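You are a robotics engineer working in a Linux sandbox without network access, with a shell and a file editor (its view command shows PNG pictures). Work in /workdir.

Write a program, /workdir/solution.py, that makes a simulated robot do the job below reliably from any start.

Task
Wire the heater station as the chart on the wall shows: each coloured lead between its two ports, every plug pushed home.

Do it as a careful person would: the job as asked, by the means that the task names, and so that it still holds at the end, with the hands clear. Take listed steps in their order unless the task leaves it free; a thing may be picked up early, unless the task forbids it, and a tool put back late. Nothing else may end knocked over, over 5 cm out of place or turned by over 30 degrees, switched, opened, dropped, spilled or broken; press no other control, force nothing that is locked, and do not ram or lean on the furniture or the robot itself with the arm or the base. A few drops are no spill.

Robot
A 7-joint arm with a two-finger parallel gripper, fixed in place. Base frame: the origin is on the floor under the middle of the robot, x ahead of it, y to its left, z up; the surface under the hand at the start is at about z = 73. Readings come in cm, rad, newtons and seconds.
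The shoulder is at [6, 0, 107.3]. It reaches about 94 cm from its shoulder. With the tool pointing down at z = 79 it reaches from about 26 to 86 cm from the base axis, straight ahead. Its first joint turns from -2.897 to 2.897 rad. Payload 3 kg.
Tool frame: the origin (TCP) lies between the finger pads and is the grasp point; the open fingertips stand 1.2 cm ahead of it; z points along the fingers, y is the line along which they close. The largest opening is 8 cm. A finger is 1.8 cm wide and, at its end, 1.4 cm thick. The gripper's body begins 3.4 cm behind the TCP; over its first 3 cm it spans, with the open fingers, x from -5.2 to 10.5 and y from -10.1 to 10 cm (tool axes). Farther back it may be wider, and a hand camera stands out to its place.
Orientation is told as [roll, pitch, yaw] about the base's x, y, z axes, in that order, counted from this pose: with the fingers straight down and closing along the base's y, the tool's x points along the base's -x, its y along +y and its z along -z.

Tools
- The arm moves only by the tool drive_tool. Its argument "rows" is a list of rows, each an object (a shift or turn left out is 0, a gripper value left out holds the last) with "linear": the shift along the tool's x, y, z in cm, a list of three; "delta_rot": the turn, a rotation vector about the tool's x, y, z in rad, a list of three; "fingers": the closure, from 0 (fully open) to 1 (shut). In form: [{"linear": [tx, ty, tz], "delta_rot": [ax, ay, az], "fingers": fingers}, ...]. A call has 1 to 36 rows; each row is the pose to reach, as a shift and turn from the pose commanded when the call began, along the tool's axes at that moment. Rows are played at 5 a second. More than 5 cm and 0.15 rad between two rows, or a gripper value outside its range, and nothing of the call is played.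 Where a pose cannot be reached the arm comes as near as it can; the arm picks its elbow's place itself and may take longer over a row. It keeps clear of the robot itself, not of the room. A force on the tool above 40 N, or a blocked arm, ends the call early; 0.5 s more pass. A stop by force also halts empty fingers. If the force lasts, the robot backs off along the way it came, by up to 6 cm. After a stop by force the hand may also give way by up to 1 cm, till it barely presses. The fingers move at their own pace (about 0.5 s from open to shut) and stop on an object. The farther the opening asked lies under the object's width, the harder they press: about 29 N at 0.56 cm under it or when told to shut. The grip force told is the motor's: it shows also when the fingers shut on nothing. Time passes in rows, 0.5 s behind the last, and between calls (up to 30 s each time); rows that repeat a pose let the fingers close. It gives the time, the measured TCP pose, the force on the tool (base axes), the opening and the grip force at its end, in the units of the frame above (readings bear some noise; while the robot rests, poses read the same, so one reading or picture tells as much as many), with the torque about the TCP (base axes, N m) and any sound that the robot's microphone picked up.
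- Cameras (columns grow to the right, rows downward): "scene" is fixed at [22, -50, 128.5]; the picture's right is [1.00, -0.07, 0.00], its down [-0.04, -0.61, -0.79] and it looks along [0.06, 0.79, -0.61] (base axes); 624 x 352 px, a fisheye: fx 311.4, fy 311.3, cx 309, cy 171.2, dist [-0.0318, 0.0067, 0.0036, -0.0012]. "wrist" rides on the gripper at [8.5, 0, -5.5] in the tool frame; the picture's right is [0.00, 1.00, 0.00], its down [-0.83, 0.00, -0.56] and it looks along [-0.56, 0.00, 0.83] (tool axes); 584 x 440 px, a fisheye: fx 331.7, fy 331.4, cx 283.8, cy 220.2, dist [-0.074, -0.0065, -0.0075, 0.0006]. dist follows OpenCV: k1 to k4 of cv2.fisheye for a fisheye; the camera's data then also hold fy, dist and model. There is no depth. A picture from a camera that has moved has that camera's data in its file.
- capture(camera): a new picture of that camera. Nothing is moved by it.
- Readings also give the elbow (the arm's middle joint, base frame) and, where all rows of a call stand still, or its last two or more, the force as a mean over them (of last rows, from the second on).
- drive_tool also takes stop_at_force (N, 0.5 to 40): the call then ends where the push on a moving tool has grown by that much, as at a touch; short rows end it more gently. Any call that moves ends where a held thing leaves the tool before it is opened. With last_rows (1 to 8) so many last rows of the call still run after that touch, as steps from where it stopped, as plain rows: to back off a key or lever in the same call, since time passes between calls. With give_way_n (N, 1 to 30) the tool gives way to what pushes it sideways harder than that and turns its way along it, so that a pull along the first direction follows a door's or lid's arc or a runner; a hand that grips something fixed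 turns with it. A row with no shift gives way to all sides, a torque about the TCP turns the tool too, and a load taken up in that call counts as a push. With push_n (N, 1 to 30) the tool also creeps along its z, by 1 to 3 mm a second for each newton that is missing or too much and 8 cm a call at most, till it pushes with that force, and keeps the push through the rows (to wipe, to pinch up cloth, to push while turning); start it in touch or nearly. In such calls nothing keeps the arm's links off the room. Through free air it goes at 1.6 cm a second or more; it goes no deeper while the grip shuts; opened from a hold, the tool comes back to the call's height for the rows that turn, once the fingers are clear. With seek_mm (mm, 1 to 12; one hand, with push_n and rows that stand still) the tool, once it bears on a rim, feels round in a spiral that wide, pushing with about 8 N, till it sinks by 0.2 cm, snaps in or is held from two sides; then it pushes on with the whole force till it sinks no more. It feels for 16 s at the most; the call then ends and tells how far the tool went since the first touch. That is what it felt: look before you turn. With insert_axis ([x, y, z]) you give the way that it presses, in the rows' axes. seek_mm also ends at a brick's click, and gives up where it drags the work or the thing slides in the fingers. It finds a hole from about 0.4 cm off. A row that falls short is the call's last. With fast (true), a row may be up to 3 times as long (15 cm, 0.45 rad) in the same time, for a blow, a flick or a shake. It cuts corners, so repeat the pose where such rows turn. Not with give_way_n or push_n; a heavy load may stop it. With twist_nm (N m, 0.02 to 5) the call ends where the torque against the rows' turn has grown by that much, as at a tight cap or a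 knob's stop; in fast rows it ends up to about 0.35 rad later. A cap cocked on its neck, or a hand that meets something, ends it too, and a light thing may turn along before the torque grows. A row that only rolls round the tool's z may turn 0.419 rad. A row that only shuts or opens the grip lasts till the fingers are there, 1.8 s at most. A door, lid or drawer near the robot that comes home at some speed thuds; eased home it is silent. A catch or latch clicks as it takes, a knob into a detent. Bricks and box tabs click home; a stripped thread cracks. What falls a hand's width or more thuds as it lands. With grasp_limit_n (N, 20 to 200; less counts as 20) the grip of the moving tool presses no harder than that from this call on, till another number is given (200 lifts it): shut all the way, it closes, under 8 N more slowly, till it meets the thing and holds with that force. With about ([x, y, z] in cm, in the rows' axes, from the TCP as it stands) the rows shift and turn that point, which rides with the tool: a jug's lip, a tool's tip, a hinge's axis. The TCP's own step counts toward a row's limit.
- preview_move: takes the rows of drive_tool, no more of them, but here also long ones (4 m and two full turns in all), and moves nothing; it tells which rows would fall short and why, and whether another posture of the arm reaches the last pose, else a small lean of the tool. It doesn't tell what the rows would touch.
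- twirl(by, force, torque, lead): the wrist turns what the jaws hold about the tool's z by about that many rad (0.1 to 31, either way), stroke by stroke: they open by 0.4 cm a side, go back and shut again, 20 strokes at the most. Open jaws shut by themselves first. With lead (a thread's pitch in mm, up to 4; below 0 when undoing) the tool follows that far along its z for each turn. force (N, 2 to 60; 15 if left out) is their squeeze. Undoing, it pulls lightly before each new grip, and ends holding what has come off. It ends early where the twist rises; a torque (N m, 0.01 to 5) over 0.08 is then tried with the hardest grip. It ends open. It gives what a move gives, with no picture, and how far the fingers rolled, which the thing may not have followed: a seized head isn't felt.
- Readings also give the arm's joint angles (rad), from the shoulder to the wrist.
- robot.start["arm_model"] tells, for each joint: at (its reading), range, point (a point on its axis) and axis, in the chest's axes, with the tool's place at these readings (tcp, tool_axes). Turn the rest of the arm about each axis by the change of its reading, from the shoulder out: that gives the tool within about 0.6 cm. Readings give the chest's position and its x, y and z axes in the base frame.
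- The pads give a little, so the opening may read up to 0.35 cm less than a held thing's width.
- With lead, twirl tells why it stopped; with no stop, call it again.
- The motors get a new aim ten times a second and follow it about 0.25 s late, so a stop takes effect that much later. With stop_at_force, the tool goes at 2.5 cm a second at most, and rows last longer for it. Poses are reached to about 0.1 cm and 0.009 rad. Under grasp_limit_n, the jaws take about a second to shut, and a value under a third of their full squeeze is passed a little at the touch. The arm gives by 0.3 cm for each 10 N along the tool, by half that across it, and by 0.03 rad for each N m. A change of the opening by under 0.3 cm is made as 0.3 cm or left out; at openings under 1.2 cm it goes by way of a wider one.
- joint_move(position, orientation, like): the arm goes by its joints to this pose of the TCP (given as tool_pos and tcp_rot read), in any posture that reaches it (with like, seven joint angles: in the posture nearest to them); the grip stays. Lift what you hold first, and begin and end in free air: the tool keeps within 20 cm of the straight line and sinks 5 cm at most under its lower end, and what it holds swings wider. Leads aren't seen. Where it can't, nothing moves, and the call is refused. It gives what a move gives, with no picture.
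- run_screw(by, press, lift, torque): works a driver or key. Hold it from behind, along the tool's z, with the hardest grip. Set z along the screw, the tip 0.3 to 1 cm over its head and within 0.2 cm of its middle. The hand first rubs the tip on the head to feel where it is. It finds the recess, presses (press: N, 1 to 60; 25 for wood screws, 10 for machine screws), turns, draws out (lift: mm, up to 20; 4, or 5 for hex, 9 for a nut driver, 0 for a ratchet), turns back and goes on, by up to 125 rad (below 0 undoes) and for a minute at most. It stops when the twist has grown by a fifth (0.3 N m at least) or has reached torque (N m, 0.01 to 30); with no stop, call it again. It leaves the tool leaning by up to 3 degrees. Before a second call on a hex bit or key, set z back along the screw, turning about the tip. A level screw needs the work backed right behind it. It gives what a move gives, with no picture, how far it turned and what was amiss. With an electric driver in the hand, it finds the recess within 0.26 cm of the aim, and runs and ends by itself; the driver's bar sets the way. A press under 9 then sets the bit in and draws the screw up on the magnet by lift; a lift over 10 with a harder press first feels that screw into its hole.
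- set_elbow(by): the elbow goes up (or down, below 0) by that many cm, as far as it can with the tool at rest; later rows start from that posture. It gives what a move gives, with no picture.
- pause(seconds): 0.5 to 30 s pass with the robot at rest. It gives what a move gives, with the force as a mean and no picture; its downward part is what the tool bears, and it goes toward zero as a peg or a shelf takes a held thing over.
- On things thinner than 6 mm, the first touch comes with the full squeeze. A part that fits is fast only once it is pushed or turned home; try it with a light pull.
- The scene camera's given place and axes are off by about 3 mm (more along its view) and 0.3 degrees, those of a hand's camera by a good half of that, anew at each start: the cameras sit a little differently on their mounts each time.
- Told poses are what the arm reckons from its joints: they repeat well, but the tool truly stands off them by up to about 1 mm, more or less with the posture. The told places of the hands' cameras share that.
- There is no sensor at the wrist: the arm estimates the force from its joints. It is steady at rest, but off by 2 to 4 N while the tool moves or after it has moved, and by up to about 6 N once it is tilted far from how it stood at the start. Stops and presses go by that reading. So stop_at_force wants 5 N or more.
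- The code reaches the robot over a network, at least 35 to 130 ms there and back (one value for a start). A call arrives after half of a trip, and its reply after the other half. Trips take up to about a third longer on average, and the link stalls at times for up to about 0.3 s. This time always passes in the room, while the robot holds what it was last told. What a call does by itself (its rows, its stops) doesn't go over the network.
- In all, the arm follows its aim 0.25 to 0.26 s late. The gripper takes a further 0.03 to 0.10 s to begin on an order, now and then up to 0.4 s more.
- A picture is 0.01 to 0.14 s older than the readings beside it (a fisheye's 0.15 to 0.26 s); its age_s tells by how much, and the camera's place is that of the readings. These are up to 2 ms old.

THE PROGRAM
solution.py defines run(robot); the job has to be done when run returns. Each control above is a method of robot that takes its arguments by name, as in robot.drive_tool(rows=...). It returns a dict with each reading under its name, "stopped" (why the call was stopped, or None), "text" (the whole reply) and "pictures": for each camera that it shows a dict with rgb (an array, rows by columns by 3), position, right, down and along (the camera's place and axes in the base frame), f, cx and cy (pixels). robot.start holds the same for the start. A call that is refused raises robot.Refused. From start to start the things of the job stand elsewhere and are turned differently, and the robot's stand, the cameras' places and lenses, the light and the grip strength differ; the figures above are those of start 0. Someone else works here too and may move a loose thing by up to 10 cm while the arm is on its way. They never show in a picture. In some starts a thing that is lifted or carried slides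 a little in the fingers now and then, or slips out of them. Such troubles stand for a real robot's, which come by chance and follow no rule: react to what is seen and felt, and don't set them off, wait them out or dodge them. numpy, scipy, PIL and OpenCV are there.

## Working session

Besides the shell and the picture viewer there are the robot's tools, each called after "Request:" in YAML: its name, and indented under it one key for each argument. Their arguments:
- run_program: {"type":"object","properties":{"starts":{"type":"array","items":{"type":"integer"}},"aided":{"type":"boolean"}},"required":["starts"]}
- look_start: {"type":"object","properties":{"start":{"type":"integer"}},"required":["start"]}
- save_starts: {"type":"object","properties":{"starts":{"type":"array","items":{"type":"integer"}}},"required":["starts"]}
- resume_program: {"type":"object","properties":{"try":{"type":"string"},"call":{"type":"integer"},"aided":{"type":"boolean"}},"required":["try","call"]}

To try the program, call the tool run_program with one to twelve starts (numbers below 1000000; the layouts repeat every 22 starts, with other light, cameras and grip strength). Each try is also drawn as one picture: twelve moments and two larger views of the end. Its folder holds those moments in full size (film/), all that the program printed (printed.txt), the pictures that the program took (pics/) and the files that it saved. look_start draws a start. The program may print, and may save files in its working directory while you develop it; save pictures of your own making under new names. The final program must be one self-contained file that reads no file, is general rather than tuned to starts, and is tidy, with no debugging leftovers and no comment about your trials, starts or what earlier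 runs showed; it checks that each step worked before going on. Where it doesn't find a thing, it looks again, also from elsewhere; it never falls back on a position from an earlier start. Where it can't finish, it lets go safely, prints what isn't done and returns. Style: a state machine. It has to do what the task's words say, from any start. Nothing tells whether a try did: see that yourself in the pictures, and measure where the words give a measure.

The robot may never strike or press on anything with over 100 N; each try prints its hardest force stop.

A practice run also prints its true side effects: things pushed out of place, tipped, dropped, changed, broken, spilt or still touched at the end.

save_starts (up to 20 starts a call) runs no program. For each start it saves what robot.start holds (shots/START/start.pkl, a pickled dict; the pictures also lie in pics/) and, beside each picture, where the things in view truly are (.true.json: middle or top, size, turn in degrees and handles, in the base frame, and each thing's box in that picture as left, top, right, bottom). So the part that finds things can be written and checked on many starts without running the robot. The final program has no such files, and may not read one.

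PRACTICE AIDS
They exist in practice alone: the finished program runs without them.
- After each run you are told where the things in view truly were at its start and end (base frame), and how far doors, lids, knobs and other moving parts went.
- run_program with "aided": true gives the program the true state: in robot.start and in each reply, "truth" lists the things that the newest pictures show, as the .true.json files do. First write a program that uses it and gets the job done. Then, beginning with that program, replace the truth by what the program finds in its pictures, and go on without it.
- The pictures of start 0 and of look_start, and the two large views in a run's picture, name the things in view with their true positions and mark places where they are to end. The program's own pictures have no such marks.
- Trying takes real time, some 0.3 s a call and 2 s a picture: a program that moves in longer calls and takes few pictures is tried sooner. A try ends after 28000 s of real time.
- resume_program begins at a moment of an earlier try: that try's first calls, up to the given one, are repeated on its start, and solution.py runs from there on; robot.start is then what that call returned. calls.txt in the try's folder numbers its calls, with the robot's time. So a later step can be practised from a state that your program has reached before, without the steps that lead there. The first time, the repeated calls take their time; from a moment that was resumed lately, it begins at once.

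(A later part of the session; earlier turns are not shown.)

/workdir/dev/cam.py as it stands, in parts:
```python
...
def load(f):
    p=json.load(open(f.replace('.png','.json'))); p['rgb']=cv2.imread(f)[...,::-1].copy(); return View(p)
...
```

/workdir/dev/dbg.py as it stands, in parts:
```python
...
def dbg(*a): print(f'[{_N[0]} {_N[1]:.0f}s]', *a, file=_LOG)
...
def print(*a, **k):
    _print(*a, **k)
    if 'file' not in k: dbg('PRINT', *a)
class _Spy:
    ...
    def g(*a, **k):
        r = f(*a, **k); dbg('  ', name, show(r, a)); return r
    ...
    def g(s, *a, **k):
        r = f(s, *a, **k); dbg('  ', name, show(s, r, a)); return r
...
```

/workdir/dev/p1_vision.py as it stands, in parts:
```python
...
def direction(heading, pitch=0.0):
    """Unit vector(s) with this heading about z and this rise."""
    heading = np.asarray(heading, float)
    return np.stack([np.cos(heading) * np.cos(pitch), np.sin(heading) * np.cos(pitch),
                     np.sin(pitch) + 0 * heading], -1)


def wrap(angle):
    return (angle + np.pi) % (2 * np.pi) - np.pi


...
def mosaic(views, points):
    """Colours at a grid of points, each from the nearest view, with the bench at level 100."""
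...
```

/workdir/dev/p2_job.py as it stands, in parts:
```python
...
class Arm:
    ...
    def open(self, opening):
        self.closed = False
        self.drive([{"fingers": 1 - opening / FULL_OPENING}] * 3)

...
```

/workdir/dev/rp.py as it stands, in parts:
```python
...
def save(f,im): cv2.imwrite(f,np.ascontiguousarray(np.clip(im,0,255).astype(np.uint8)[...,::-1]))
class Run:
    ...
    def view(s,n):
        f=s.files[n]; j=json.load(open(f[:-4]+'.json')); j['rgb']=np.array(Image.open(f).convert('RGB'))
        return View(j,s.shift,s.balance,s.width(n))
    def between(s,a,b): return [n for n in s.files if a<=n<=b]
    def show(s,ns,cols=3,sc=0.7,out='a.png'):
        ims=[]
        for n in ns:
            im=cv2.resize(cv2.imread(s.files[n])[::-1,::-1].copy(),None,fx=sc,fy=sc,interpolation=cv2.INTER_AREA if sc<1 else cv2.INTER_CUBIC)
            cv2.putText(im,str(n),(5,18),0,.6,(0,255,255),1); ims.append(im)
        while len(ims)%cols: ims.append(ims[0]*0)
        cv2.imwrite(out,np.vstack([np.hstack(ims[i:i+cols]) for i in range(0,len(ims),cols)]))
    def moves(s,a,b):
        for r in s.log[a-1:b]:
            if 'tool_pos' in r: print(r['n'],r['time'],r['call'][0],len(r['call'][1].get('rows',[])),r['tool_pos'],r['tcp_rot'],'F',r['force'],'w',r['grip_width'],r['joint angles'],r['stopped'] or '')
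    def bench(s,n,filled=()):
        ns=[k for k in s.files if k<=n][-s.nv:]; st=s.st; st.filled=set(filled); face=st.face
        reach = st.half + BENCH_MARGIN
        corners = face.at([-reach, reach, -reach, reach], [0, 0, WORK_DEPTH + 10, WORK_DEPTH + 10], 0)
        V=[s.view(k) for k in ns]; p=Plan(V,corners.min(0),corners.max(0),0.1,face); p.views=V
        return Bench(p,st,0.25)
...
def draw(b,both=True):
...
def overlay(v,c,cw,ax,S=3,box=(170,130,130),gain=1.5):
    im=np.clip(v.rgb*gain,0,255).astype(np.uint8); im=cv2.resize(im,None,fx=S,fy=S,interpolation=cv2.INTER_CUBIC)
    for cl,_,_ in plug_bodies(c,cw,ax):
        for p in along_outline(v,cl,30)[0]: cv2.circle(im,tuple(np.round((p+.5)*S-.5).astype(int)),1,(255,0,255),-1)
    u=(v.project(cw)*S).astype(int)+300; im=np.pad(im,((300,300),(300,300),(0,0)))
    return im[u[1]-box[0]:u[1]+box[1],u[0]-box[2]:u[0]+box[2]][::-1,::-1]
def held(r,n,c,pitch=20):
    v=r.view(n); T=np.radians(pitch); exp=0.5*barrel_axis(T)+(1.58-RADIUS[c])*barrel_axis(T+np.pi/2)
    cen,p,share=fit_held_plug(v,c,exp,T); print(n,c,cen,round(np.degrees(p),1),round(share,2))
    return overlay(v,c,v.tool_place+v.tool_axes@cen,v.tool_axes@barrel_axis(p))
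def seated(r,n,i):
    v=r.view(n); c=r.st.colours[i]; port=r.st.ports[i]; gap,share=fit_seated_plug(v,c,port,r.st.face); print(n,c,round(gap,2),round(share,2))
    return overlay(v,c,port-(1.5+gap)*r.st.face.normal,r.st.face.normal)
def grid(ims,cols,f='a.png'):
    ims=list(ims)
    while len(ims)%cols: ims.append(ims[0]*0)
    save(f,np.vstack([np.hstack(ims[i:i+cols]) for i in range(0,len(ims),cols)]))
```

```bash
cd /workdir/dev && python - <<'E'
from rp import *
r=Run('014_start19'); b=r.bench(693,[0,1,2,3,5,6,7,8,9]); a=draw(b,False)
b=r.bench(738,[0,1,2,3,5,6,7,8,9]); c=draw(b,False)
save('a.png',np.vstack([a,c]))
E
grep -h "landing" ../runs/014_start19/dbg.txt | tail -3; cat t8.py; python t8.py 014 2>&1 | cut -c1-200 | grep white
```

```text
[531 944s]    landing [ 38.54 -11.6 ] 167
[651 1157s]    landing [36.96  7.78] 137
[719 1280s]    landing [49.68 -4.09] 137
from rp import *
import re,sys
for name in sys.argv[1:]:
    r=Run(name); L=open(r.dir+'/dbg.txt').read().split('\n')
    col=None
    for k,l in enumerate(L):
        m=re.search(r'SURVEY -> GRASP (\w+) (\w+) fwd=(\w+) \[ *(\S+) +(\S+).*h (\S+) cost.*port (\w+)',l)
        if m: col=m.groups()
        if ' landing ' in l or ' lane ' in l:
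            n=int(l[1:].split()[0])
            nx=next((x for x in L[k:] if 'look_over_bench' in x),'')
            n2=int(nx[1:].split()[0]) if nx else n+20
            got=re.search(col[0]+r':((\([^)]*\),?)*)',nx)
            top=max(q['tool_pos'][2] for q in r.log[n:min(n+16,n2-7)] if 'tool_pos' in q)-73
            print(n,col[0],col[1],col[2],'from',col[3:6],'port',col[6],l.split(']',1)[1].strip(),'top %.0f drop %.0f'%(top,r.st.drop(col[0])),'->',got and got.group(1))
```

View /workdir/dev/a.png

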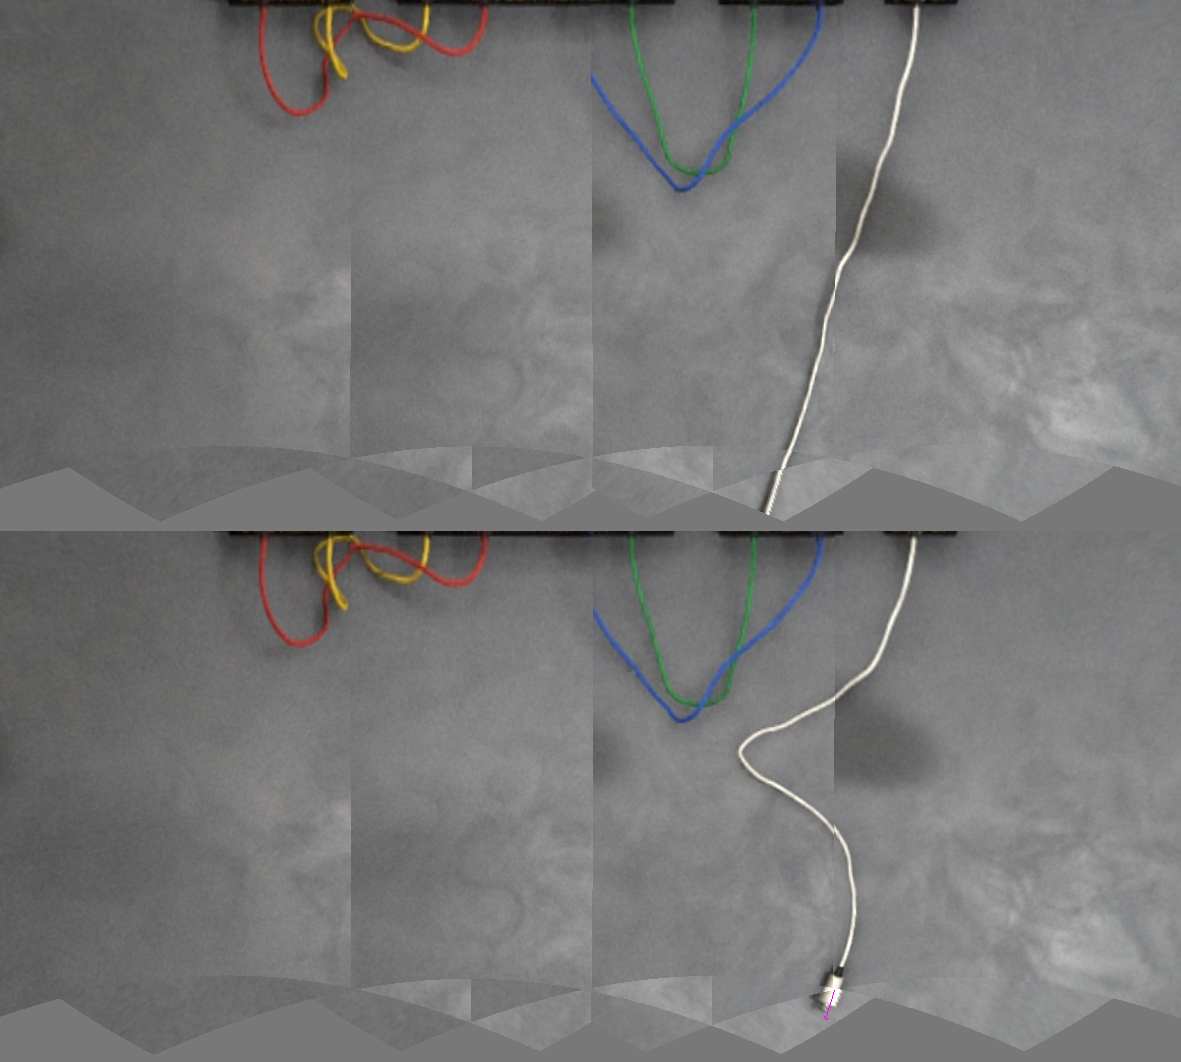

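```bash
cd /workdir/dev && python - <<'E'
from rp import *
r=Run('014_start19'); r.moves(648,660)
E
python t8.py $(ls ../runs | grep "^01[34]") 2>&1 | cut -c1-200 | grep "white.*port 9"
```

```text
648 1152.1 drive_tool 4 [52.72, -0.89, 75.09] [0.0, -0.314, -1.637] F [-0.7, 0.9, 1.2] w 2.83 [0.74, 0.607, -0.602, 2.426, 0.098, 0.288, 1.752] 
649 1153.5 drive_tool 4 [52.66, -0.9, 74.78] [0.0, -0.314, -1.637] F [0.1, 1.8, 0.9] w 2.83 [0.733, 0.614, -0.595, 2.423, 0.101, 0.281, 1.752] 
650 1155.0 drive_tool 4 [52.66, -0.91, 74.57] [0.0, -0.314, -1.637] F [0.3, 1.6, 0.7] w 2.83 [0.73, 0.621, -0.59, 2.421, 0.105, 0.276, 1.751] 
651 1156.6 drive_tool 4 [52.66, -0.9, 74.56] [0.0, -0.314, -1.637] F [0.2, 1.5, 0.8] w 1.24 [0.728, 0.621, -0.59, 2.421, 0.105, 0.276, 1.751] 
653 1180.5 drive_tool 15 [52.51, 3.58, 132.02] [0.001, -0.342, -0.834] F [-1.0, 1.9, -1.2] w 1.24 [1.246, -0.56, -0.714, 1.85, -0.696, 1.653, 1.349] 
654 1182.3 drive_tool 6 [43.44, 1.58, 131.95] [-0.003, -0.351, -0.749] F [0.6, 2.5, -0.4] w 1.24 [1.157, -0.845, -0.513, 2.072, -0.745, 1.772, 1.365] 
655 1184.8 joint_move 0 [43.46, 1.59, 131.92] [-0.003, -0.356, -0.75] F [0.4, 2.0, -1.1] w 1.24 [0.12, -0.667, 0.045, 2.133, -0.255, 1.459, 0.911] 
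656 1192.7 drive_tool 36 [65.04, -28.58, 88.44] [0.0, -0.348, -0.752] F [-0.2, 2.3, 1.5] w 1.24 [-0.213, 0.482, -0.234, 2.056, -0.033, 0.286, 0.379] 
657 1196.1 drive_tool 14 [70.76, -32.19, 82.99] [0.002, -0.346, -0.002] F [-0.1, 0.8, -0.2] w 1.24 [-0.74, 0.768, 0.288, 1.73, -0.049, 0.368, -0.515] 
658 1197.0 set_elbow 0 [70.76, -32.17, 82.98] [0.002, -0.346, -0.002] F [-0.2, 0.8, -0.5] w 1.24 [-0.738, 0.768, 0.288, 1.731, -0.049, 0.368, -0.515] 
659 1198.1 pause 0 [70.75, -32.17, 82.98] [0.002, -0.346, -0.002] F [-0.2, 0.7, -0.4] w 1.24 [-0.738, 0.768, 0.288, 1.731, -0.049, 0.368, -0.515] 
660 1201.2 drive_tool 2 [74.23, -32.17, 77.9] [0.002, -0.384, -0.002] F [1.2, 1.6, 0.9] w 1.24 [-0.689, 0.951, 0.272, 1.557, -0.056, 0.323, -0.515] 
831 white plug True from ('54.43', '18.99', '67') port 9 landing [36.96  7.78] 137 top 59 drop 63 -> (42 7 h97 s1.6)
608 white plug True from ('39.57', '9.31', '103') port 9 landing [39.08 -0.11] 134 top 59 drop 63 -> 
685 white plug True from ('51.84', '-14.28', '-78') port 9 landing [41.32 -2.97] 131 top 59 drop 63 -> (42 -8 h122 s1.6)
717 white plug True from ('53.64', '1.26', '82') port 9 landing [41.39 -2.99] 131 top 59 drop 63 -> (43 -49 h-108 s1.6),(55 3 h92 s1.6)
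731 white plug True from ('53.64', '1.26', '82') port 9 lane [ 54.31 -60.37  54.27   2.14] top 59 drop 63 -> (43 -49 h-108 s1.6),(55 3 h92 s1.6)
774 white plug True from ('43.11', '-48.64', '-108') port 9 landing [41.39 -2.99] 131 top 59 drop 63 -> (46 -7 h103 s1.6)
653 white plug True from ('55.08', '-16.94', '-83') port 9 landing [41.38 -3.05] 131 top 59 drop 63 -> (44 -8 h117 s1.6)
677 white plug True from ('49.62', '6.94', '83') port 9 landing [39.16 -0.01] 134 top 59 drop 63 -> (45 -2 h117 s1.6)
587 white plug True from ('55.2', '-14.39', '-78') port 9 landing [36.94  2.81] 137 top 59 drop 62 -> (40 -1 h118 s1.6)
870 white plug True from ('51.32', '2.23', '-78') port 9 landing [36.96  7.75] 137 top 59 drop 62 -> 
809 white plug True from ('56.23', '-29.28', '-87') port 9 landing [39.12 -0.07] 134 top 59 drop 62 -> (41 -3 h118 s1.6)
731 white plug True from ('54.87', '3.27', '87') port 9 landing [41.28 -2.95] 131 top 59 drop 62 -> (40 -7 h123 s1.6)
651 white plug True from ('52.64', '-0.9', '-92') port 9 landing [36.96  7.78] 137 top 59 drop 63 -> 
844 white plug True from ('47.65', '29.32', '93') port 9 landing [39.09 -0.09] 134 top 59 drop 63 -> (45 -1 h115 s1.6)
701 white plug True from ('48.02', '19.63', '90') port 9 landing [36.99  7.69] 137 top 59 drop 62 -> (42 6 h120 s1.6)
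806 white plug True from ('54.13', '13.97', '67') port 9 landing [36.94  2.86] 137 top 59 drop 62 -> (40 -0 h123 s1.6)
726 white plug True from ('57.96', '-9.11', '-95') port 9 landing [37.    2.82] 137 top 59 drop 63 -> (37 -1 h130 s1.6)
671 white plug True from ('49.35', '-1.55', '-88') port 9 landing [36.92  2.74] 137 top 59 drop 63 -> (41 -2 h120 s1.6)
691 white plug True from ('51.77', '-10.12', '-70') port 9 landing [39.16 -0.02] 134 top 59 drop 63 -> (40 -3 h123 s1.6)
```

```bash
cd /workdir/dev && cat > t13.py <<'E'
from rp import *
import re,sys,os
for name in sorted(os.listdir('../runs')):
    if name[:3] not in sys.argv[1:]: continue
    r=Run(name); L=open(r.dir+'/dbg.txt').read().split('\n')
    for k,l in enumerate(L):
        m=re.search(r'SURVEY -> GRASP (\w+) (\w+) fwd=(\w+) \[ *(\S+) +(\S+).*h (\S+) cost.*port (\w+)',l)
        if m: col=m.groups()
        m=re.search(r' landing \[ *(\S+) +(\S+) *\] (\d+)',l)
        if m and col[6]!='None':
            n=int(l[1:].split()[0]); spot=np.array(m.groups()[:2],float)
            nx=next((x for x in L[k:] if 'look_over_bench' in x),'')
            got=re.search(col[0]+r':\((\S+) (\S+) h(\S+)',nx)
            seq=r.log[n:n+7]; jm=[i for i,q in enumerate(seq) if q['call'][0]=='joint_move']
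            dj=np.array(seq[jm[0]]['joint angles'])-seq[jm[0]-1]['joint angles'] if jm else None
            way=direction(np.radians(float(m[3])))[:2]
            e=np.array(got.groups()[:2],float)-spot if got else None
            print(name[-7:],n,col[0],'way',m[3],'err along %.0f across %.0f dh %.0f'%(e@way,way[0]*e[1]-way[1]*e[0],np.degrees(wrap(np.radians(float(got[3])-float(m[3]))))) if got else 'NOT SEEN', 'JM %.1f'%np.abs(dj).max() if jm else '')
E
python t13.py 013 014 | sort -k3,3 -s | awk '{printf "%s;  ", $0; if (NR%2==0) print ""}'
```

```text
start10 358 blue way 134 err along -5 across 5 dh -22 JM 1.3;  start13 491 blue way 134 err along -5 across -2 dh -36 ;  
start14 565 blue way 218 err along -7 across -6 dh 15 ;  start17 586 blue way 218 err along -6 across -4 dh 32 ;  
start19 533 blue way 167 err along -4 across 2 dh 20 ;  start21 301 blue way 218 err along -5 across -4 dh 59 JM 1.2;  
start11 553 blue way 134 err along -7 across -2 dh -26 JM 0.5;  start12 214 blue way 218 err along -7 across -5 dh 30 JM 2.8;  
start15 746 blue way 164 err along -8 across 1 dh -67 JM 0.7;  start16 669 blue way 218 err along -8 across -4 dh -13 ;  
start18 604 blue way 218 err along -9 across -10 dh 4 ;  start19 531 blue way 167 err along -7 across -0 dh -5 ;  
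_start2 660 blue way 218 err along -6 across -4 dh -23 JM 1.0;  start20 579 blue way 134 err along -8 across 4 dh -26 ;  
_start3 691 blue way 155 err along -8 across 1 dh -63 ;  _start6 607 blue way 167 err along -10 across 2 dh 1 ;  
_start8 551 blue way 158 err along -2 across 1 dh -20 ;  _start9 574 blue way 218 err along -3 across -7 dh -13 ;  
start10 213 green way 137 err along 0 across 3 dh -7 JM 1.3;  start13 385 green way 137 err along -6 across -7 dh -60 JM 2.1;  
start14 463 green way 218 err along -6 across 2 dh 59 ;  start17 452 green way 218 err along 2 across -8 dh -21 JM 0.8;  
start19 418 green way 137 err along -6 across -1 dh -54 JM 1.1;  start21 156 green way 137 err along -6 across -0 dh -59 ;  
start11 211 green way 137 err along 2 across 6 dh 15 JM 1.0;  start12 106 green way 137 err along -4 across -2 dh -50 JM 0.9;  
start15 352 green way 137 err along 1 across 4 dh 5 JM 1.5;  start16 560 green way 137 err along -5 across 1 dh -52 ;  
start18 190 green way 137 err along 1 across 13 dh 36 ;  start19 419 green way 137 err along -5 across -0 dh -52 JM 1.1;  
_start2 186 green way 137 err along -4 across 1 dh -54 JM 1.3;  start20 315 green way 137 err along -6 across 3 dh -24 JM 0.3;  
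_start3 404 green way 137 err along 1 across 2 dh -20 JM 0.8;  _start6 154 green way 137 err along -6 across 2 dh 18 ;  
_start8 413 green way 164 err along 3 across 8 dh 29 ;  _start9 439 green way 137 err along 2 across 4 dh 8 ;  
start10 710 red way 134 err along 2 across 2 dh -6 JM 1.0;  start13 257 red way 134 err along -8 across 0 dh -26 JM 0.8;  
start14 332 red way 134 err along -7 across 4 dh -22 JM 0.2;  start17 291 red way 170 err along -7 across 4 dh 43 ;  
start19 294 red way 134 err along -10 across -1 dh 1 ;  start21 525 red way 134 err along -7 across 3 dh -26 JM 0.5;  
start11 432 red way 149 err along -6 across 5 dh -11 JM 0.5;  start12 471 red way 152 err along -11 across 6 dh -15 ;  
start15 553 red way 134 err along -5 across 2 dh -16 ;  start16 403 red way 134 err along -3 across 4 dh 3 JM 0.7;  
start18 447 red way 134 err along -6 across 5 dh -19 JM 0.2;  start19 299 red way 134 err along -10 across 0 dh 9 JM 0.9;  
_start2 500 red way 140 err along -8 across 6 dh -35 JM 1.7;  start20 458 red way 134 err along -9 across -1 dh -19 JM 1.5;  
_start3 543 red way 134 err along -8 across 0 dh -29 ;  _start6 425 red way 134 err along 2 across 4 dh -7 ;  
_start8 289 red way 134 err along -5 across 4 dh -4 ;  _start9 289 red way 134 err along -8 across 2 dh 46 ;  
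start10 831 white way 137 err along -4 across -3 dh -40 ;  start13 608 white way 134 NOT SEEN ;  
start14 685 white way 131 err along -4 across 3 dh -9 JM 1.0;  start17 717 white way 131 err along -36 across 29 dh 121 JM 0.8;  
start17 774 white way 131 err along -6 across -1 dh -28 ;  start17 833 white way 131 err along -1 across 0 dh -3 ;  
start17 874 white way 131 err along -0 across 1 dh -3 ;  start17 915 white way 131 err along -0 across 1 dh -3 ;  
start17 956 white way 131 err along -0 across -1 dh -3 ;  start17 997 white way 131 err along -0 across 1 dh -4 ;  
start17 1038 white way 131 err along -0 across 1 dh -3 ;  start21 653 white way 131 err along -5 across 1 dh -14 JM 0.8;  
start11 677 white way 134 err along -5 across -3 dh -17 ;  start12 587 white way 137 err along -5 across 1 dh -19 ;  
start15 870 white way 137 NOT SEEN JM 1.0;  start16 809 white way 134 err along -3 across 1 dh -16 ;  
start18 731 white way 131 err along -2 across 4 dh -8 JM 0.8;  start19 651 white way 137 NOT SEEN JM 1.0;  
_start2 844 white way 134 err along -5 across -4 dh -19 ;  start20 701 white way 137 err along -5 across -2 dh -17 ;  
_start3 806 white way 137 err along -4 across 0 dh -14 ;  _start6 726 white way 137 err along -3 across 3 dh -7 ;  
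_start8 671 white way 137 err along -6 across 1 dh -17 JM 0.7;  _start9 691 white way 134 err along -3 across 1 dh -11 JM 0.7;  
start10 604 yellow way 146 err along -8 across -9 dh -86 ;  start13 143 yellow way 140 err along -6 across -8 dh -61 JM 1.2;  
start14 146 yellow way 146 err along -6 across -10 dh -63 JM 0.4;  start17 152 yellow way 137 err along 2 across 6 dh 13 JM 1.3;  
start19 148 yellow way 137 err along 2 across 6 dh 11 ;  start21 415 yellow way 143 err along -4 across -5 dh -51 JM 1.1;  
start11 317 yellow way 149 err along -5 across -3 dh -57 JM 0.3;  start12 365 yellow way 149 err along -7 across -10 dh -72 ;  
start15 138 yellow way 137 err along -4 across -1 dh -48 JM 0.7;  start16 106 yellow way 137 err along -4 across -1 dh -45 JM 1.1;  
start18 335 yellow way 146 err along -4 across -4 dh -53 JM 1.2;  start19 155 yellow way 137 err along 3 across 6 dh 6 JM 0.5;  
_start2 382 yellow way 143 err along -9 across -10 dh -75 JM 0.5;  start20 174 yellow way 137 err along -6 across -5 dh -62 JM 0.6;  
_start3 185 yellow way 146 err along -3 across -5 dh -48 JM 0.7;  _start6 324 yellow way 137 err along -7 across -8 dh -67 JM 0.8;  
_start8 178 yellow way 137 err along 2 across 6 dh 15 JM 0.7;  _start9 111 yellow way 137 err along -0 across 8 dh 16 JM 1.0;  
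```

```bash
cd /workdir/dev && grep -A22 "^\[608" ../runs/013_start13/dbg.txt | grep -v "elbow\|pause" | cut -c1-200 | head -14;  grep "look_over\|SURVEY" ../runs/013_start13/dbg.txt | tail -7 | cut -c1-200; python - <<'E'
from rp import *
r=Run('014_start15'); r.moves(870,878)
r=Run('014_start8'); r.moves(671,679)
r=Run('014_start19'); print([q['text'] for q in r.log if q['n']==655])
r.show([n for n in r.files if 680<=n<=692]+[661,679],cols=3,sc=0.75)
E
```

```text
[608 1044s] GRASP -> CARRY w 1.29 fz 0 0 0 1 1 1 cpu 0.4
[608 1044s]    landing [39.08 -0.11] 134
[615 1088s] CARRY -> AIM  cpu 0.0
[617 1091s]    fit_held_plug white centre [-0.48  0.    0.98] exp [-0.38  0.    0.98] pitch 20.0 exp 21.1 share 0.78
[619 1093s] AIM -> PUSH  cpu 0.3
[626 1103s]     drive_tool stopped: None heard: snap [77.45, -42.15, 78.0] [-9.4, 1.8, 2.7] 1.29 [-0.709, 1.225, 0.264, 0.995, -0.07, 0.639, -0.616]
[628 1105s] PUSH -> RELEASE 1.46:0* 1.20:-0 0.85:1 0.69:4 0.49:8 0.35:14 -0.01:9* -0.05:16* -0.05:14* lat [3.82 2.48] cpu 0.0
[630 1109s] RELEASE -> CHECK_PORT  cpu 0.0
[634 1112s]    fit_seated_plug white gap -0.01 share 0.84
[634 1112s] CHECK_PORT -> SURVEY  cpu 0.1
[646 1127s]    look_over_bench white:
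[646 1127s] SURVEY -> SURVEY  cpu 0.7
[653 1135s]     joint_move stopped: None heard: None [47.79, 10.93, 105.05] [-0.1, -1.1, 0.7] 8.01 [0.223, -0.246, 0.019, 2.372, 0.04, 1.152, 0.225]
[657 1140s]    look_over_bench white:
[657 1140s]    look_over_bench white:
[658 1140s] SURVEY -> GRASP white cord fwd=True [ 30.36 -27.75  74.51] h -18 cost 17.6 o 2.8 port None cpu 1.4
[675 1187s] LAY_ASIDE -> SURVEY  cpu 0.0
[687 1205s]    look_over_bench white:(58 -18 h-52 s1.6)
[688 1205s] SURVEY -> GRASP white plug fwd=True [ 57.33 -17.41  74.58] h -52 cost 0.9 o 2.8 port 4 cpu 0.8
[728 1272s] CHECK_PORT -> SURVEY  cpu 0.1
[728 1272s] SURVEY -> INSPECT  cpu 0.0
870 1547.7 drive_tool 4 [51.38, 2.49, 74.52] [-0.004, -0.345, -1.349] F [2.8, 1.3, 0.7] w 1.26 [0.799, 0.599, -0.6, 2.494, -0.124, 0.161, 1.752] 
872 1571.5 drive_tool 15 [48.87, 7.1, 132.01] [0.007, -0.351, -0.604] F [0.2, 0.5, 0.0] w 1.26 [1.29, -0.691, -0.625, 1.962, -0.726, 1.651, 1.265] 
873 1573.1 drive_tool 5 [43.6, 1.57, 132.06] [-0.002, -0.347, -0.745] F [2.1, 2.0, 1.3] w 1.26 [1.162, -0.841, -0.517, 2.065, -0.744, 1.772, 1.36] 
874 1575.5 joint_move 0 [43.59, 1.52, 132.05] [-0.005, -0.349, -0.747] F [-0.8, 2.3, 1.0] w 1.26 [0.124, -0.66, 0.04, 2.122, -0.251, 1.466, 0.906] 
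875 1583.3 drive_tool 36 [65.36, -28.43, 88.55] [0.003, -0.347, -0.747] F [0.6, 0.5, 1.2] w 1.26 [-0.213, 0.485, -0.23, 2.047, -0.026, 0.291, 0.372] 
876 1586.6 drive_tool 14 [70.79, -32.15, 82.99] [0.0, -0.349, 0.0] F [0.4, 2.6, 0.9] w 1.26 [-0.738, 0.768, 0.286, 1.731, -0.047, 0.363, -0.517] 
877 1587.5 set_elbow 0 [70.8, -32.13, 82.97] [0.0, -0.347, -0.002] F [0.2, 3.1, 0.8] w 1.26 [-0.737, 0.768, 0.286, 1.731, -0.047, 0.363, -0.515] 
878 1588.5 pause 0 [70.8, -32.13, 82.97] [0.0, -0.347, -0.002] F [0.2, 3.1, 0.8] w 1.26 [-0.737, 0.768, 0.286, 1.731, -0.047, 0.363, -0.515] 
671 1226.3 drive_tool 4 [49.27, -1.2, 74.57] [-0.002, -0.307, -1.569] F [0.3, -0.1, -1.6] w 1.25 [-2.199, -0.667, 2.445, 2.513, 0.559, 0.229, 1.354] 
673 1250.3 drive_tool 15 [50.54, 3.28, 131.98] [0.0, -0.352, -0.785] F [1.0, -1.5, -2.3] w 1.25 [-0.754, -0.623, 0.644, 1.967, 0.155, 1.401, 0.628] 
674 1252.3 drive_tool 7 [43.48, -3.35, 131.97] [-0.002, -0.351, -0.745] F [0.2, -1.0, -2.1] w 1.25 [-0.693, -0.796, 0.428, 2.152, 0.164, 1.408, 0.412] 
675 1254.3 joint_move 0 [43.45, -3.33, 131.99] [-0.002, -0.352, -0.747] F [0.0, -1.6, -1.0] w 1.25 [0.012, -0.684, 0.017, 2.149, -0.237, 1.424, 0.778] 
676 1262.1 drive_tool 36 [65.3, -33.69, 88.53] [0.0, -0.352, -0.745] F [0.3, -1.3, -0.9] w 1.25 [-0.302, 0.538, -0.213, 1.96, 0.042, 0.314, 0.241] 
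677 1265.6 drive_tool 14 [70.7, -37.15, 82.95] [0.004, -0.347, -0.002] F [1.6, -2.6, 0.1] w 1.25 [-0.766, 0.826, 0.264, 1.609, 0.017, 0.438, -0.627] 
678 1266.5 set_elbow 0 [70.7, -37.14, 82.94] [0.004, -0.347, -0.004] F [1.6, -2.5, 0.0] w 1.25 [-0.764, 0.826, 0.262, 1.609, 0.017, 0.438, -0.625] 
679 1267.7 pause 0 [70.7, -37.14, 82.95] [0.004, -0.347, -0.004] F [1.5, -2.6, -0.1] w 1.25 [-0.764, 0.826, 0.262, 1.609, 0.017, 0.438, -0.625] 
['time: 1184.8\ntool_pos: [43.46, 1.59, 131.92]\ntcp_rot: [-0.003, -0.356, -0.75]\nforce: [0.4, 2.0, -1.1]\nft_torque: [-0.03, -0.03, 0.05]\ngrip_width: 1.24\ngrasp_force: 39.8\njoint angles: [0.12, -0.667, 0.045, 2.133, -0.255, 1.459, 0.911]\nelbow: [-6.99, -1.2, 137.21]\nchest position: [-0.01, 0.01, 107.29]\nchest axes: [[1.0, 0.0, 0.0], [0.0, 1.0, 0.0], [0.0, 0.0, 1.0]]']
```

View /workdir/runs/014_start19/film.png

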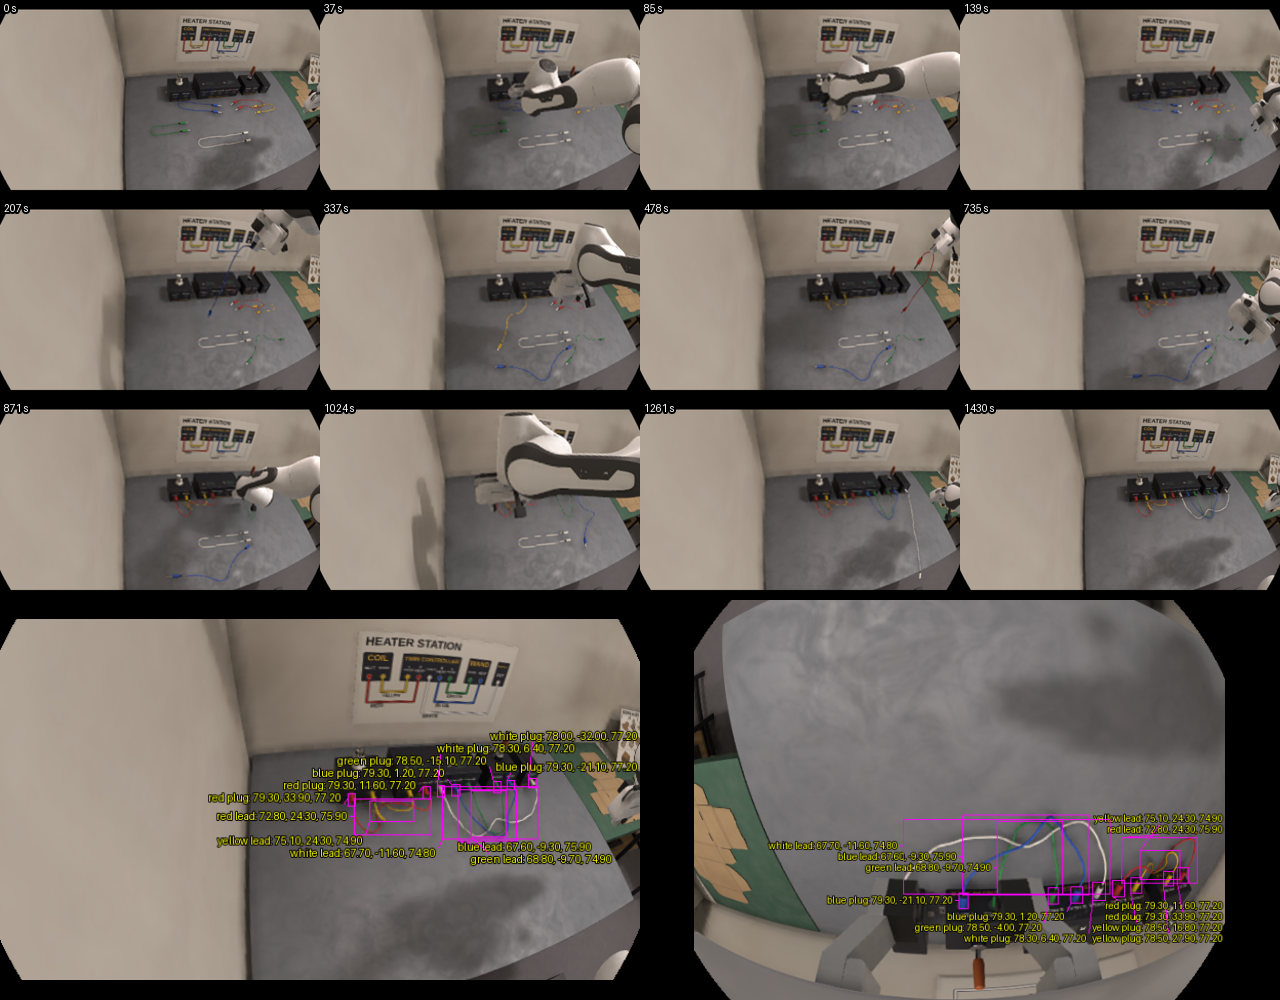

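```bash
cd /workdir/dev && cat > fk.py <<'E'
from rp import *
M=pickle.load(open(sorted(glob.glob('/workdir/shots/*/start.pkl'))[0],'rb'))['arm_model']
def fk(q):
    R=np.eye(3); t=np.zeros(3)
    for a,p,d in zip(M['axis'],M['point'],np.array(q)-M['at']):
        a=np.array(a)/np.linalg.norm(a); r=Rotation.from_rotvec(a*d).as_matrix(); t=t+R@(p-r@p); R=R@r
    return R@M['tcp']+t+[0,0,107.3]
if __name__=='__main__':
    for name,n in (('014_start19',655),('014_start15',874),('014_start8',675),('014_start12',218)):
        r=Run(name); n=next(q['n'] for q in r.log[n-4:] if q['call'][0]=='joint_move'); a,b=(np.array(r.log[k]['joint angles']) for k in (n-2,n-1))
        print(name,[ (fk(a+(b-a)*s)-fk(a)).round(1) for s in (.25,.5,.75,1)])
    r=Run('013_start13'); r.moves(608,615)
    r=Run('014_start19'); v=[r.view(n) for n in r.between(740,751)]
    x,y=np.meshgrid(np.arange(10,50,.1),np.arange(-50,0,.1),indexing='ij'); im,_=mosaic(v[:1],np.stack([x,y,0*x+73],-1))
    for k in range(0,400,50): im[k,:20]=255
    save('a.png',im[::-1,::-1]*1.3)
E
python fk.py
```

```text
014_start19 [array([-1.6, -0.3,  1.5]), array([-2.2, -0. ,  2. ]), array([-1.6,  0.3,  1.4]), array([ 0.,  0., -0.])]
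014_start15 [array([-1.7, -0.3,  1.5]), array([-2.2, -0.1,  2. ]), array([-1.7,  0.2,  1.5]), array([-0. , -0. ,  0.1])]
014_start8 [array([-0.8,  0.2,  0.7]), array([-1. ,  0.1,  0.9]), array([-0.8,  0. ,  0.6]), array([-0. ,  0.1, -0. ])]
014_start12 [array([-9.8,  5.4, 23.9]), array([-5. , 13.5, 26.4]), array([ 2.3,  9.4, 12.5]), array([ 0. ,  0. , -0.1])]
608 1043.7 drive_tool 4 [39.75, 9.19, 74.52] [-0.002, -0.332, 1.805] F [-0.6, -0.6, 2.2] w 1.29 [0.581, 0.38, -0.264, 2.644, 1.375, 0.435, -2.815] 
610 1068.0 drive_tool 16 [41.62, -2.41, 132.13] [-0.007, -0.349, 1.281] F [1.3, -1.4, -0.8] w 1.29 [0.161, -0.639, -0.274, 2.051, 0.178, 1.625, -1.33] 
611 1074.0 drive_tool 27 [45.35, -6.58, 131.96] [-0.003, -0.347, -0.801] F [0.1, 0.9, -1.3] w 1.29 [-0.538, -0.665, 0.311, 2.112, 0.012, 1.372, 0.539] 
612 1081.8 drive_tool 36 [65.03, -38.75, 88.61] [-0.003, -0.347, -0.801] F [1.7, -1.2, -1.3] w 1.29 [-0.724, 0.592, 0.145, 1.84, -0.386, 0.4, 0.518] 
613 1085.4 drive_tool 15 [70.76, -42.23, 83.07] [0.005, -0.357, -0.014] F [1.4, -2.3, -1.0] w 1.29 [-1.028, 0.981, 0.536, 1.447, -0.379, 0.545, -0.454] 
614 1086.6 set_elbow 0 [70.83, -42.24, 83.03] [0.003, -0.349, -0.005] F [0.3, -1.4, -1.7] w 1.29 [-0.846, 0.916, 0.309, 1.449, -0.047, 0.527, -0.648] 
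615 1087.7 pause 0 [70.8, -42.27, 83.02] [0.003, -0.349, -0.005] F [0.3, -1.4, -1.5] w 1.29 [-0.846, 0.916, 0.311, 1.449, -0.047, 0.527, -0.648] 
```

View /workdir/dev/a.png

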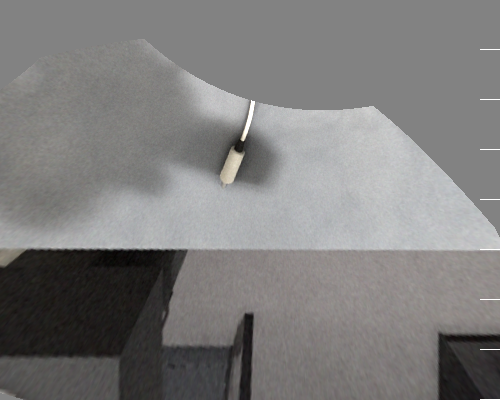

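```bash
cd /workdir/dev && grep -h fit_seated ../runs/01[34]*/dbg.txt | awk '{print $4,$6,$8}' | python -c "
import sys,numpy as np
R=[l.split() for l in sys.stdin]
for c in ('red','blue','yellow','green','white'):
    a=np.array([[float(x[1]),float(x[2])] for x in R if x[0]==c]); g=a[a[:,1]>.55]
    print(c,len(a),'low share',a[a[:,1]<=.7].round(2).tolist(),'gap pct',np.percentile(g[:,0],[0,5,50,95,100]),'big',np.sort(g[:,0])[-5:])
"; python summ.py 014_start16 014_start15 014_start3 014_start6| cut -c1-200 | grep -v "p[0-9/]* F[0-9]*\*$"
```

```text
red 72 low share [[-0.57, 0.55], [-0.22, 0.47], [-0.16, 0.05]] gap pct [-0.1  -0.05 -0.01  0.03  0.06] big [0.03 0.03 0.03 0.05 0.06]
blue 69 low share [] gap pct [-0.09  -0.04   0.     0.046  0.06 ] big [0.04 0.05 0.05 0.06 0.06]
yellow 73 low share [[0.45, 0.17], [0.96, 0.14], [0.28, 0.16]] gap pct [-0.08   -0.05   -0.01    0.0455  0.1   ] big [0.04 0.05 0.05 0.08 0.1 ]
green 70 low share [] gap pct [-0.08   -0.0555  0.      0.0755  0.11  ] big [0.07 0.08 0.08 0.1  0.11]
white 70 low share [[0.1, 0.47], [0.14, 0.61], [0.25, 0.48]] gap pct [-0.11  -0.06  -0.01   0.053  0.25 ] big [0.04 0.06 0.07 0.14 0.25]
== 014_start16
56 blue plug 68,-2 h-53 c0.4 >aside
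145 yellow cord 61,19 h103 c10.8 >aside
178 yellow plug 62,21 h137 c0.0 >1 p26/20 s0.76 F32 NOSNAP gap@220 0.45/0.17 gap@222 0.96/0.14 gap@224 0.28/0.16 !224 No yellow plug is in port 2.
237 yellow cord 65,12 h8 c19.2 >aside STOP@251 !251 LAY_ASIDE was cut short: stopped in row 19: the force on the too
270 yellow cord 69,9 h-21 c24.6 >aside
302 yellow cord 72,21 h31 c25.3 >aside
509 green plug-back 55,15 h82 c3.5 >aside
710 blue plug 51,-49 h-155 c2.8 >5 !715 The blue lead is not as it was seen from above.
844 white plug 42,-4 h118 c0.0 >4 p19/20 F18* !910 All leads are wired as the chart shows. END 1538s
== 014_start15
56 red cord-back 72,-29 h-8 c14.7 >aside
89 blue cord-back 76,40 h8 c17.6 >aside
173 yellow plug 60,36 h89 c0.0 >1 !179 The yellow lead is not as it was seen from above.
194 yellow plug 60,36 h82 c0.0 >1 !197 The yellow lead is not as it was seen from above.
209 yellow cord-back 61,18 h-34 c37.3 >aside
236 yellow cord-back 63,31 h-41 c15.1 >aside
268 yellow plug 64,38 h132 c2.3 >1 !271 The yellow lead is not as it was seen from above.
391 green cord 57,0 h143 c10.1 >aside
479 blue cord-back 44,-36 h-95 c14.4 >aside !484 The blue lead is not as it was seen from above.
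499 red cord 38,9 h106 c14.9 >aside
661 blue cord-back 47,-45 h-61 c15.8 >aside HEARD@685  thud [51.82, -35.39
693 blue cord-back 42,-28 h129 c19.8 >aside
853 white plug 51,2 h-78 c0.4 >9 p20/20 F16* IDLE@911
924 white cord 49,-23 h-18 c13.6 >aside STOP@938 !938 LAY_ASIDE was cut short: stopped in row 13: the force on the too IDLE@954
967 white plug 29,-23 h160 c2.6 >4 p22/18 F15* gap@1031 0.10/0.47 !1036 All leads are wired as the chart shows. END 1817s
== 014_start3
63 white plug 57,-11 h-58 c0.0 >aside
101 red cord 70,-14 h43 c12.8 >aside
135 blue cord-back 75,31 h9 c16.2 >aside
224 yellow cord 60,22 h98 c12.0 >aside
311 green plug 65,36 h-83 c3.0 >7 !317 The green lead is not as it was seen from above.
332 green plug 65,36 h-83 c3.1 >7 !338 The green lead is not as it was seen from above.
353 green plug-back 65,35 h97 c23.1 >aside
493 red plug-back 46,11 h70 c7.6 >aside
526 red plug 40,33 h138 c0.0 >3 p20/20 STOP@559 F19* gap@570 -0.57/0.55 gap@572 -0.22/0.47 gap@574 -0.16/0.05
643 blue cord 39,-23 h58 c15.2 >aside
846 white plug 40,-1 h123 c0.0 >4 p20/20 F18* !912 All leads are wired as the chart shows. END 1648s
== 014_start6
63 red plug 68,-15 h58 c0.5 >aside
100 green plug-back 60,26 h77 c3.0 >aside
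193 green plug-back 60,-4 h-25 c9.3 >aside
277 blue cord-back 75,25 h16 c17.8 >aside
530 blue plug 39,-33 h90 c3.0 n >8 !546 Something is in the way of the fingers at the blue lead.
557 blue cord-back 41,-47 h-60 c15.1 >aside
760 white plug 37,-2 h130 c0.0 >4 p20/20 F20* !827 All leads are wired as the chart shows. END 1440s
```

```bash
cd /workdir/dev && awk -F'[][ ]' '$2>=178 && $2<=260' ../runs/014_start16/dbg.txt | grep -v "elbow\|pause" | cut -c1-330; echo; awk -F'[][ ]' '$2>=545 && $2<=576' ../runs/014_start3/dbg.txt | grep -v "elbow\|pause" | cut -c1-330; python - <<'E'
from rp import *
r=Run('014_start16'); a=r.between(178,225); print(a)
r.show(a[:6],cols=3,sc=0.75)
E
```

```text
[178 307s] SURVEY -> GRASP yellow plug fwd=True [62.13 20.6  74.58] h 137 cost 0.0 o 2.8 port 1 cpu 0.9
[189 325s]    fit_lying_plug yellow [60.47 22.24 73.69] h 138 p -0.2 share 0.23 from [60.6  22.16 73.65] 137
[189 325s]    fit_lying_plug yellow [60.84 21.94 73.65] h 134 p -0.0 share 0.44 from [60.6  22.16 73.65] 137
[196 336s]    sink_to 0.00 [61.31 21.45 74.58] j [0.073, 0.763, 0.244, 1.868, 0.209, 0.71, -2.26]
[197 337s] GRASP -> CARRY w 1.2 fz 0 -1 -2 -2 -1 -2 cpu 0.5
[200 349s] CARRY -> AIM  cpu 0.0
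[202 352s]    fit_held_plug yellow centre [-0.36  0.    0.72] exp [-0.35 -0.    1.11] pitch 25.7 exp 20.0 share 0.76
[204 354s] AIM -> PUSH  cpu 0.1
[216 370s] PUSH -> RELEASE 1.86:0* 1.59:-0 1.30:1 1.01:1 0.74:2 0.72:10 0.70:19 0.69:22 0.67:26 0.67:29 0.66:32 0.68:20 lat [-1.38  7.27] cpu 0.0
[218 374s] RELEASE -> CHECK_PORT  cpu 0.0
[220 375s]    fit_seated_plug yellow gap 0.45 share 0.17
[222 377s]    fit_seated_plug yellow gap 0.96 share 0.14
[224 378s]    fit_seated_plug yellow gap 0.28 share 0.16
[224 378s] PRINT No yellow plug is in port 2.
[224 378s] CHECK_PORT -> SURVEY  cpu 0.3
[236 393s]    look_over_bench red:(65 -19 h68 s1.6),(69 -21 h68 s1.6) blue:(41 4 h83 s1.6),(36 -34 h-100 s1.6) yellow:(75 13 h-120 s1.0) green:(50 17 h-107 s1.6),(54 15 h-100 s1.6) white:(64 -28 h-68 s1.6),(59 -29 h-68 s1.6)
[237 393s] SURVEY -> GRASP yellow cord fwd=True [64.94 12.33 74.51] h 8 cost 19.2 o 2.8 port None cpu 1.1
[249 414s]    sink_to 0.03 [66.27 12.55 74.54] j [0.454, 0.744, -0.25, 2.1, -0.19, 0.003, 0.695]
[250 416s] GRASP -> LAY_ASIDE w 0.26 fz 0 -1 0 0 0 0 cpu 0.4
[250 416s]    landing [66.04 14.98] 149
[251 422s]     drive_tool stopped: stopped in row 19: the force on the tool changed by as much as was asked; the commanded pose now lies on the row's line, as far along as the tool got heard: None [69.1, 11.74, 83.2] [3.0, -1.5, -3.5] 0.26 [-0.693, 0.881, 0.876, 1.881, -0.49, 0.658, -1.19]
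[251 422s] PRINT LAY_ASIDE was cut short: stopped in row 19: the force on the tool changed by as much as was asked; the commanded pose now lies on the row's line, as far along as the tool got
[255 431s] RECOVER -> SURVEY  cpu 0.0

[549 1030s] CARRY -> AIM  cpu 0.0
[551 1033s]    fit_held_plug red centre [-0.42  0.    1.07] exp [-0.38 -0.    1.12] pitch 19.7 exp 20.3 share 1.00
[553 1035s] AIM -> PUSH  cpu 0.1
[559 1048s]     drive_tool stopped: stopped in row 3: it sank and bears again, or is held from two sides; the commanded pose is now the measured one heard: None [76.61, 6.77, 78.31] [-3.3, 1.2, 1.3] 1.46 [-2.365, -1.031, 2.41, 1.677, 1.15, 0.511, -0.562]
[564 1055s]     drive_tool stopped: None heard: snap [77.63, 6.75, 78.28] [-10.8, 1.6, 3.4] 1.46 [-2.379, -1.058, 2.402, 1.632, 1.134, 0.538, -0.539]
[566 1057s] PUSH -> RELEASE 3.54:0* 3.25:0 2.96:1 2.81:5 2.81:15 0.85:9 0.77:18 0.42:10 0.14:10 -0.17:10* -0.20:19* -0.20:11* lat [-0.38  4.58] cpu 0.0
[568 1061s] RELEASE -> CHECK_PORT  cpu 0.0
[570 1062s]    fit_seated_plug red gap -0.57 share 0.55
[572 1064s]    fit_seated_plug red gap -0.22 share 0.47
[574 1066s]    fit_seated_plug red gap -0.16 share 0.05
[574 1066s] CHECK_PORT -> SURVEY  cpu 0.3
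[183, 189, 202, 220, 222, 224]
```

View /workdir/dev/a.png

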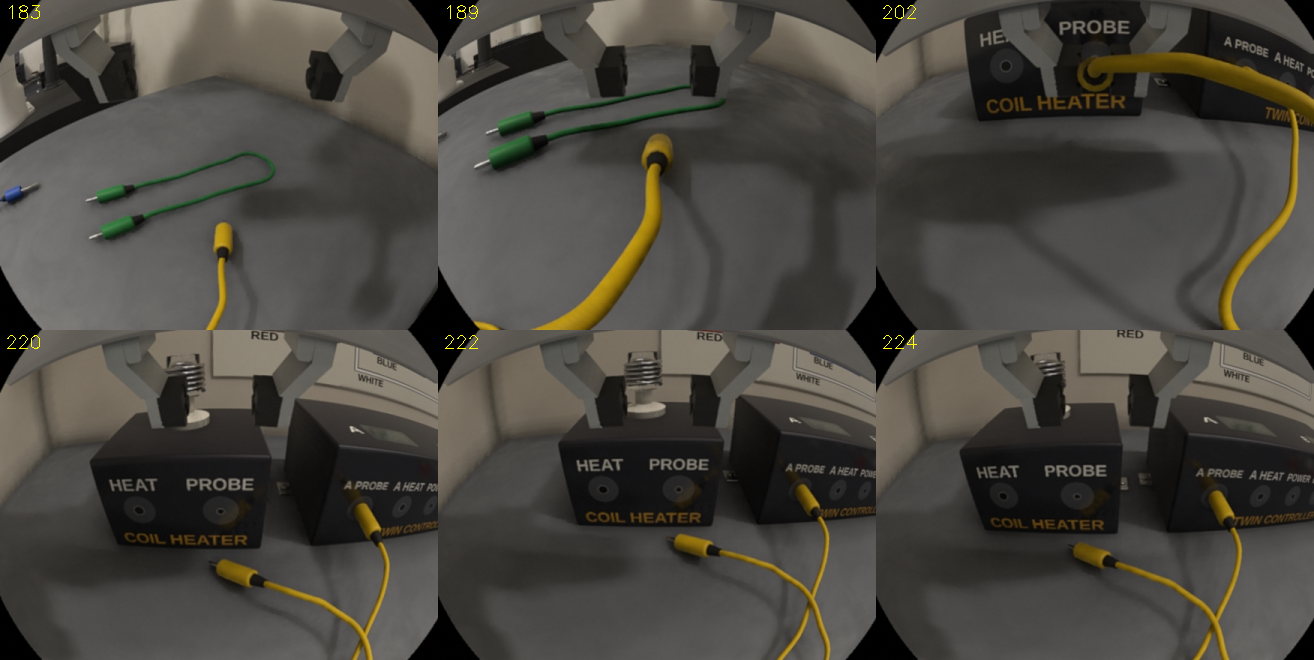

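```bash
cd /workdir/dev && python - <<'E'
from rp import *
r=Run('014_start16'); q=Run('014_start3')
ims=[held(r,202,'yellow')]
for n in (183,189):
    ims.append(overlay(r.view(n),'yellow',np.array([60.84,21.94,73.65]),direction(np.radians(134))))
ims.append(seated(q,570,3)); ims+= [seated(q,572,3),seated(q,574,3)]
grid([cv2.resize(np.ascontiguousarray(i),None,fx=1.5,fy=1.5) for i in ims],3); q.moves(566,575)
E
```

```text
202 yellow [-0.34  0.    0.7 ] 25.7 0.74
570 red -0.57 0.55
572 red -0.22 0.47
574 red -0.16 0.05
566 1057.4 drive_tool 4 [77.66, 6.76, 78.28] [-0.005, -0.327, -0.009] F [-12.3, 0.4, 3.6] w 1.46 [-2.379, -1.059, 2.4, 1.628, 1.134, 0.539, -0.538] 
567 1059.2 drive_tool 3 [77.65, 6.76, 78.27] [-0.005, -0.327, -0.007] F [-1.9, 1.7, 1.6] w 2.75 [-2.377, -1.059, 2.4, 1.63, 1.134, 0.538, -0.539] 
568 1061.0 drive_tool 6 [77.18, 6.77, 83.24] [-0.005, -0.327, -0.007] F [-1.9, 0.5, 0.3] w 2.75 [-2.313, -0.969, 2.323, 1.7, 1.087, 0.588, -0.517] 
569 1062.4 drive_tool 4 [76.23, 6.6, 86.02] [0.0, -0.349, 0.0] F [-2.2, 1.1, 1.3] w 2.75 [-2.269, -0.899, 2.288, 1.768, 1.086, 0.579, -0.545] 
571 1064.0 drive_tool 4 [73.7, 8.14, 85.97] [0.0, -0.352, -0.007] F [-0.9, 0.8, 1.2] w 2.75 [-2.194, -0.852, 2.278, 1.866, 1.105, 0.532, -0.546] 
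573 1065.5 drive_tool 4 [74.73, 5.05, 85.98] [0.0, -0.353, 0.0] F [-1.5, 2.0, 0.8] w 2.75 [-2.272, -0.85, 2.3, 1.838, 1.1, 0.543, -0.6] 
575 1066.5 drive_tool 1 [74.71, 5.1, 87.03] [0.0, -0.353, 0.0] F [-1.0, 1.6, -0.3] w 2.75 [-2.258, -0.836, 2.281, 1.845, 1.084, 0.555, -0.59] 
```

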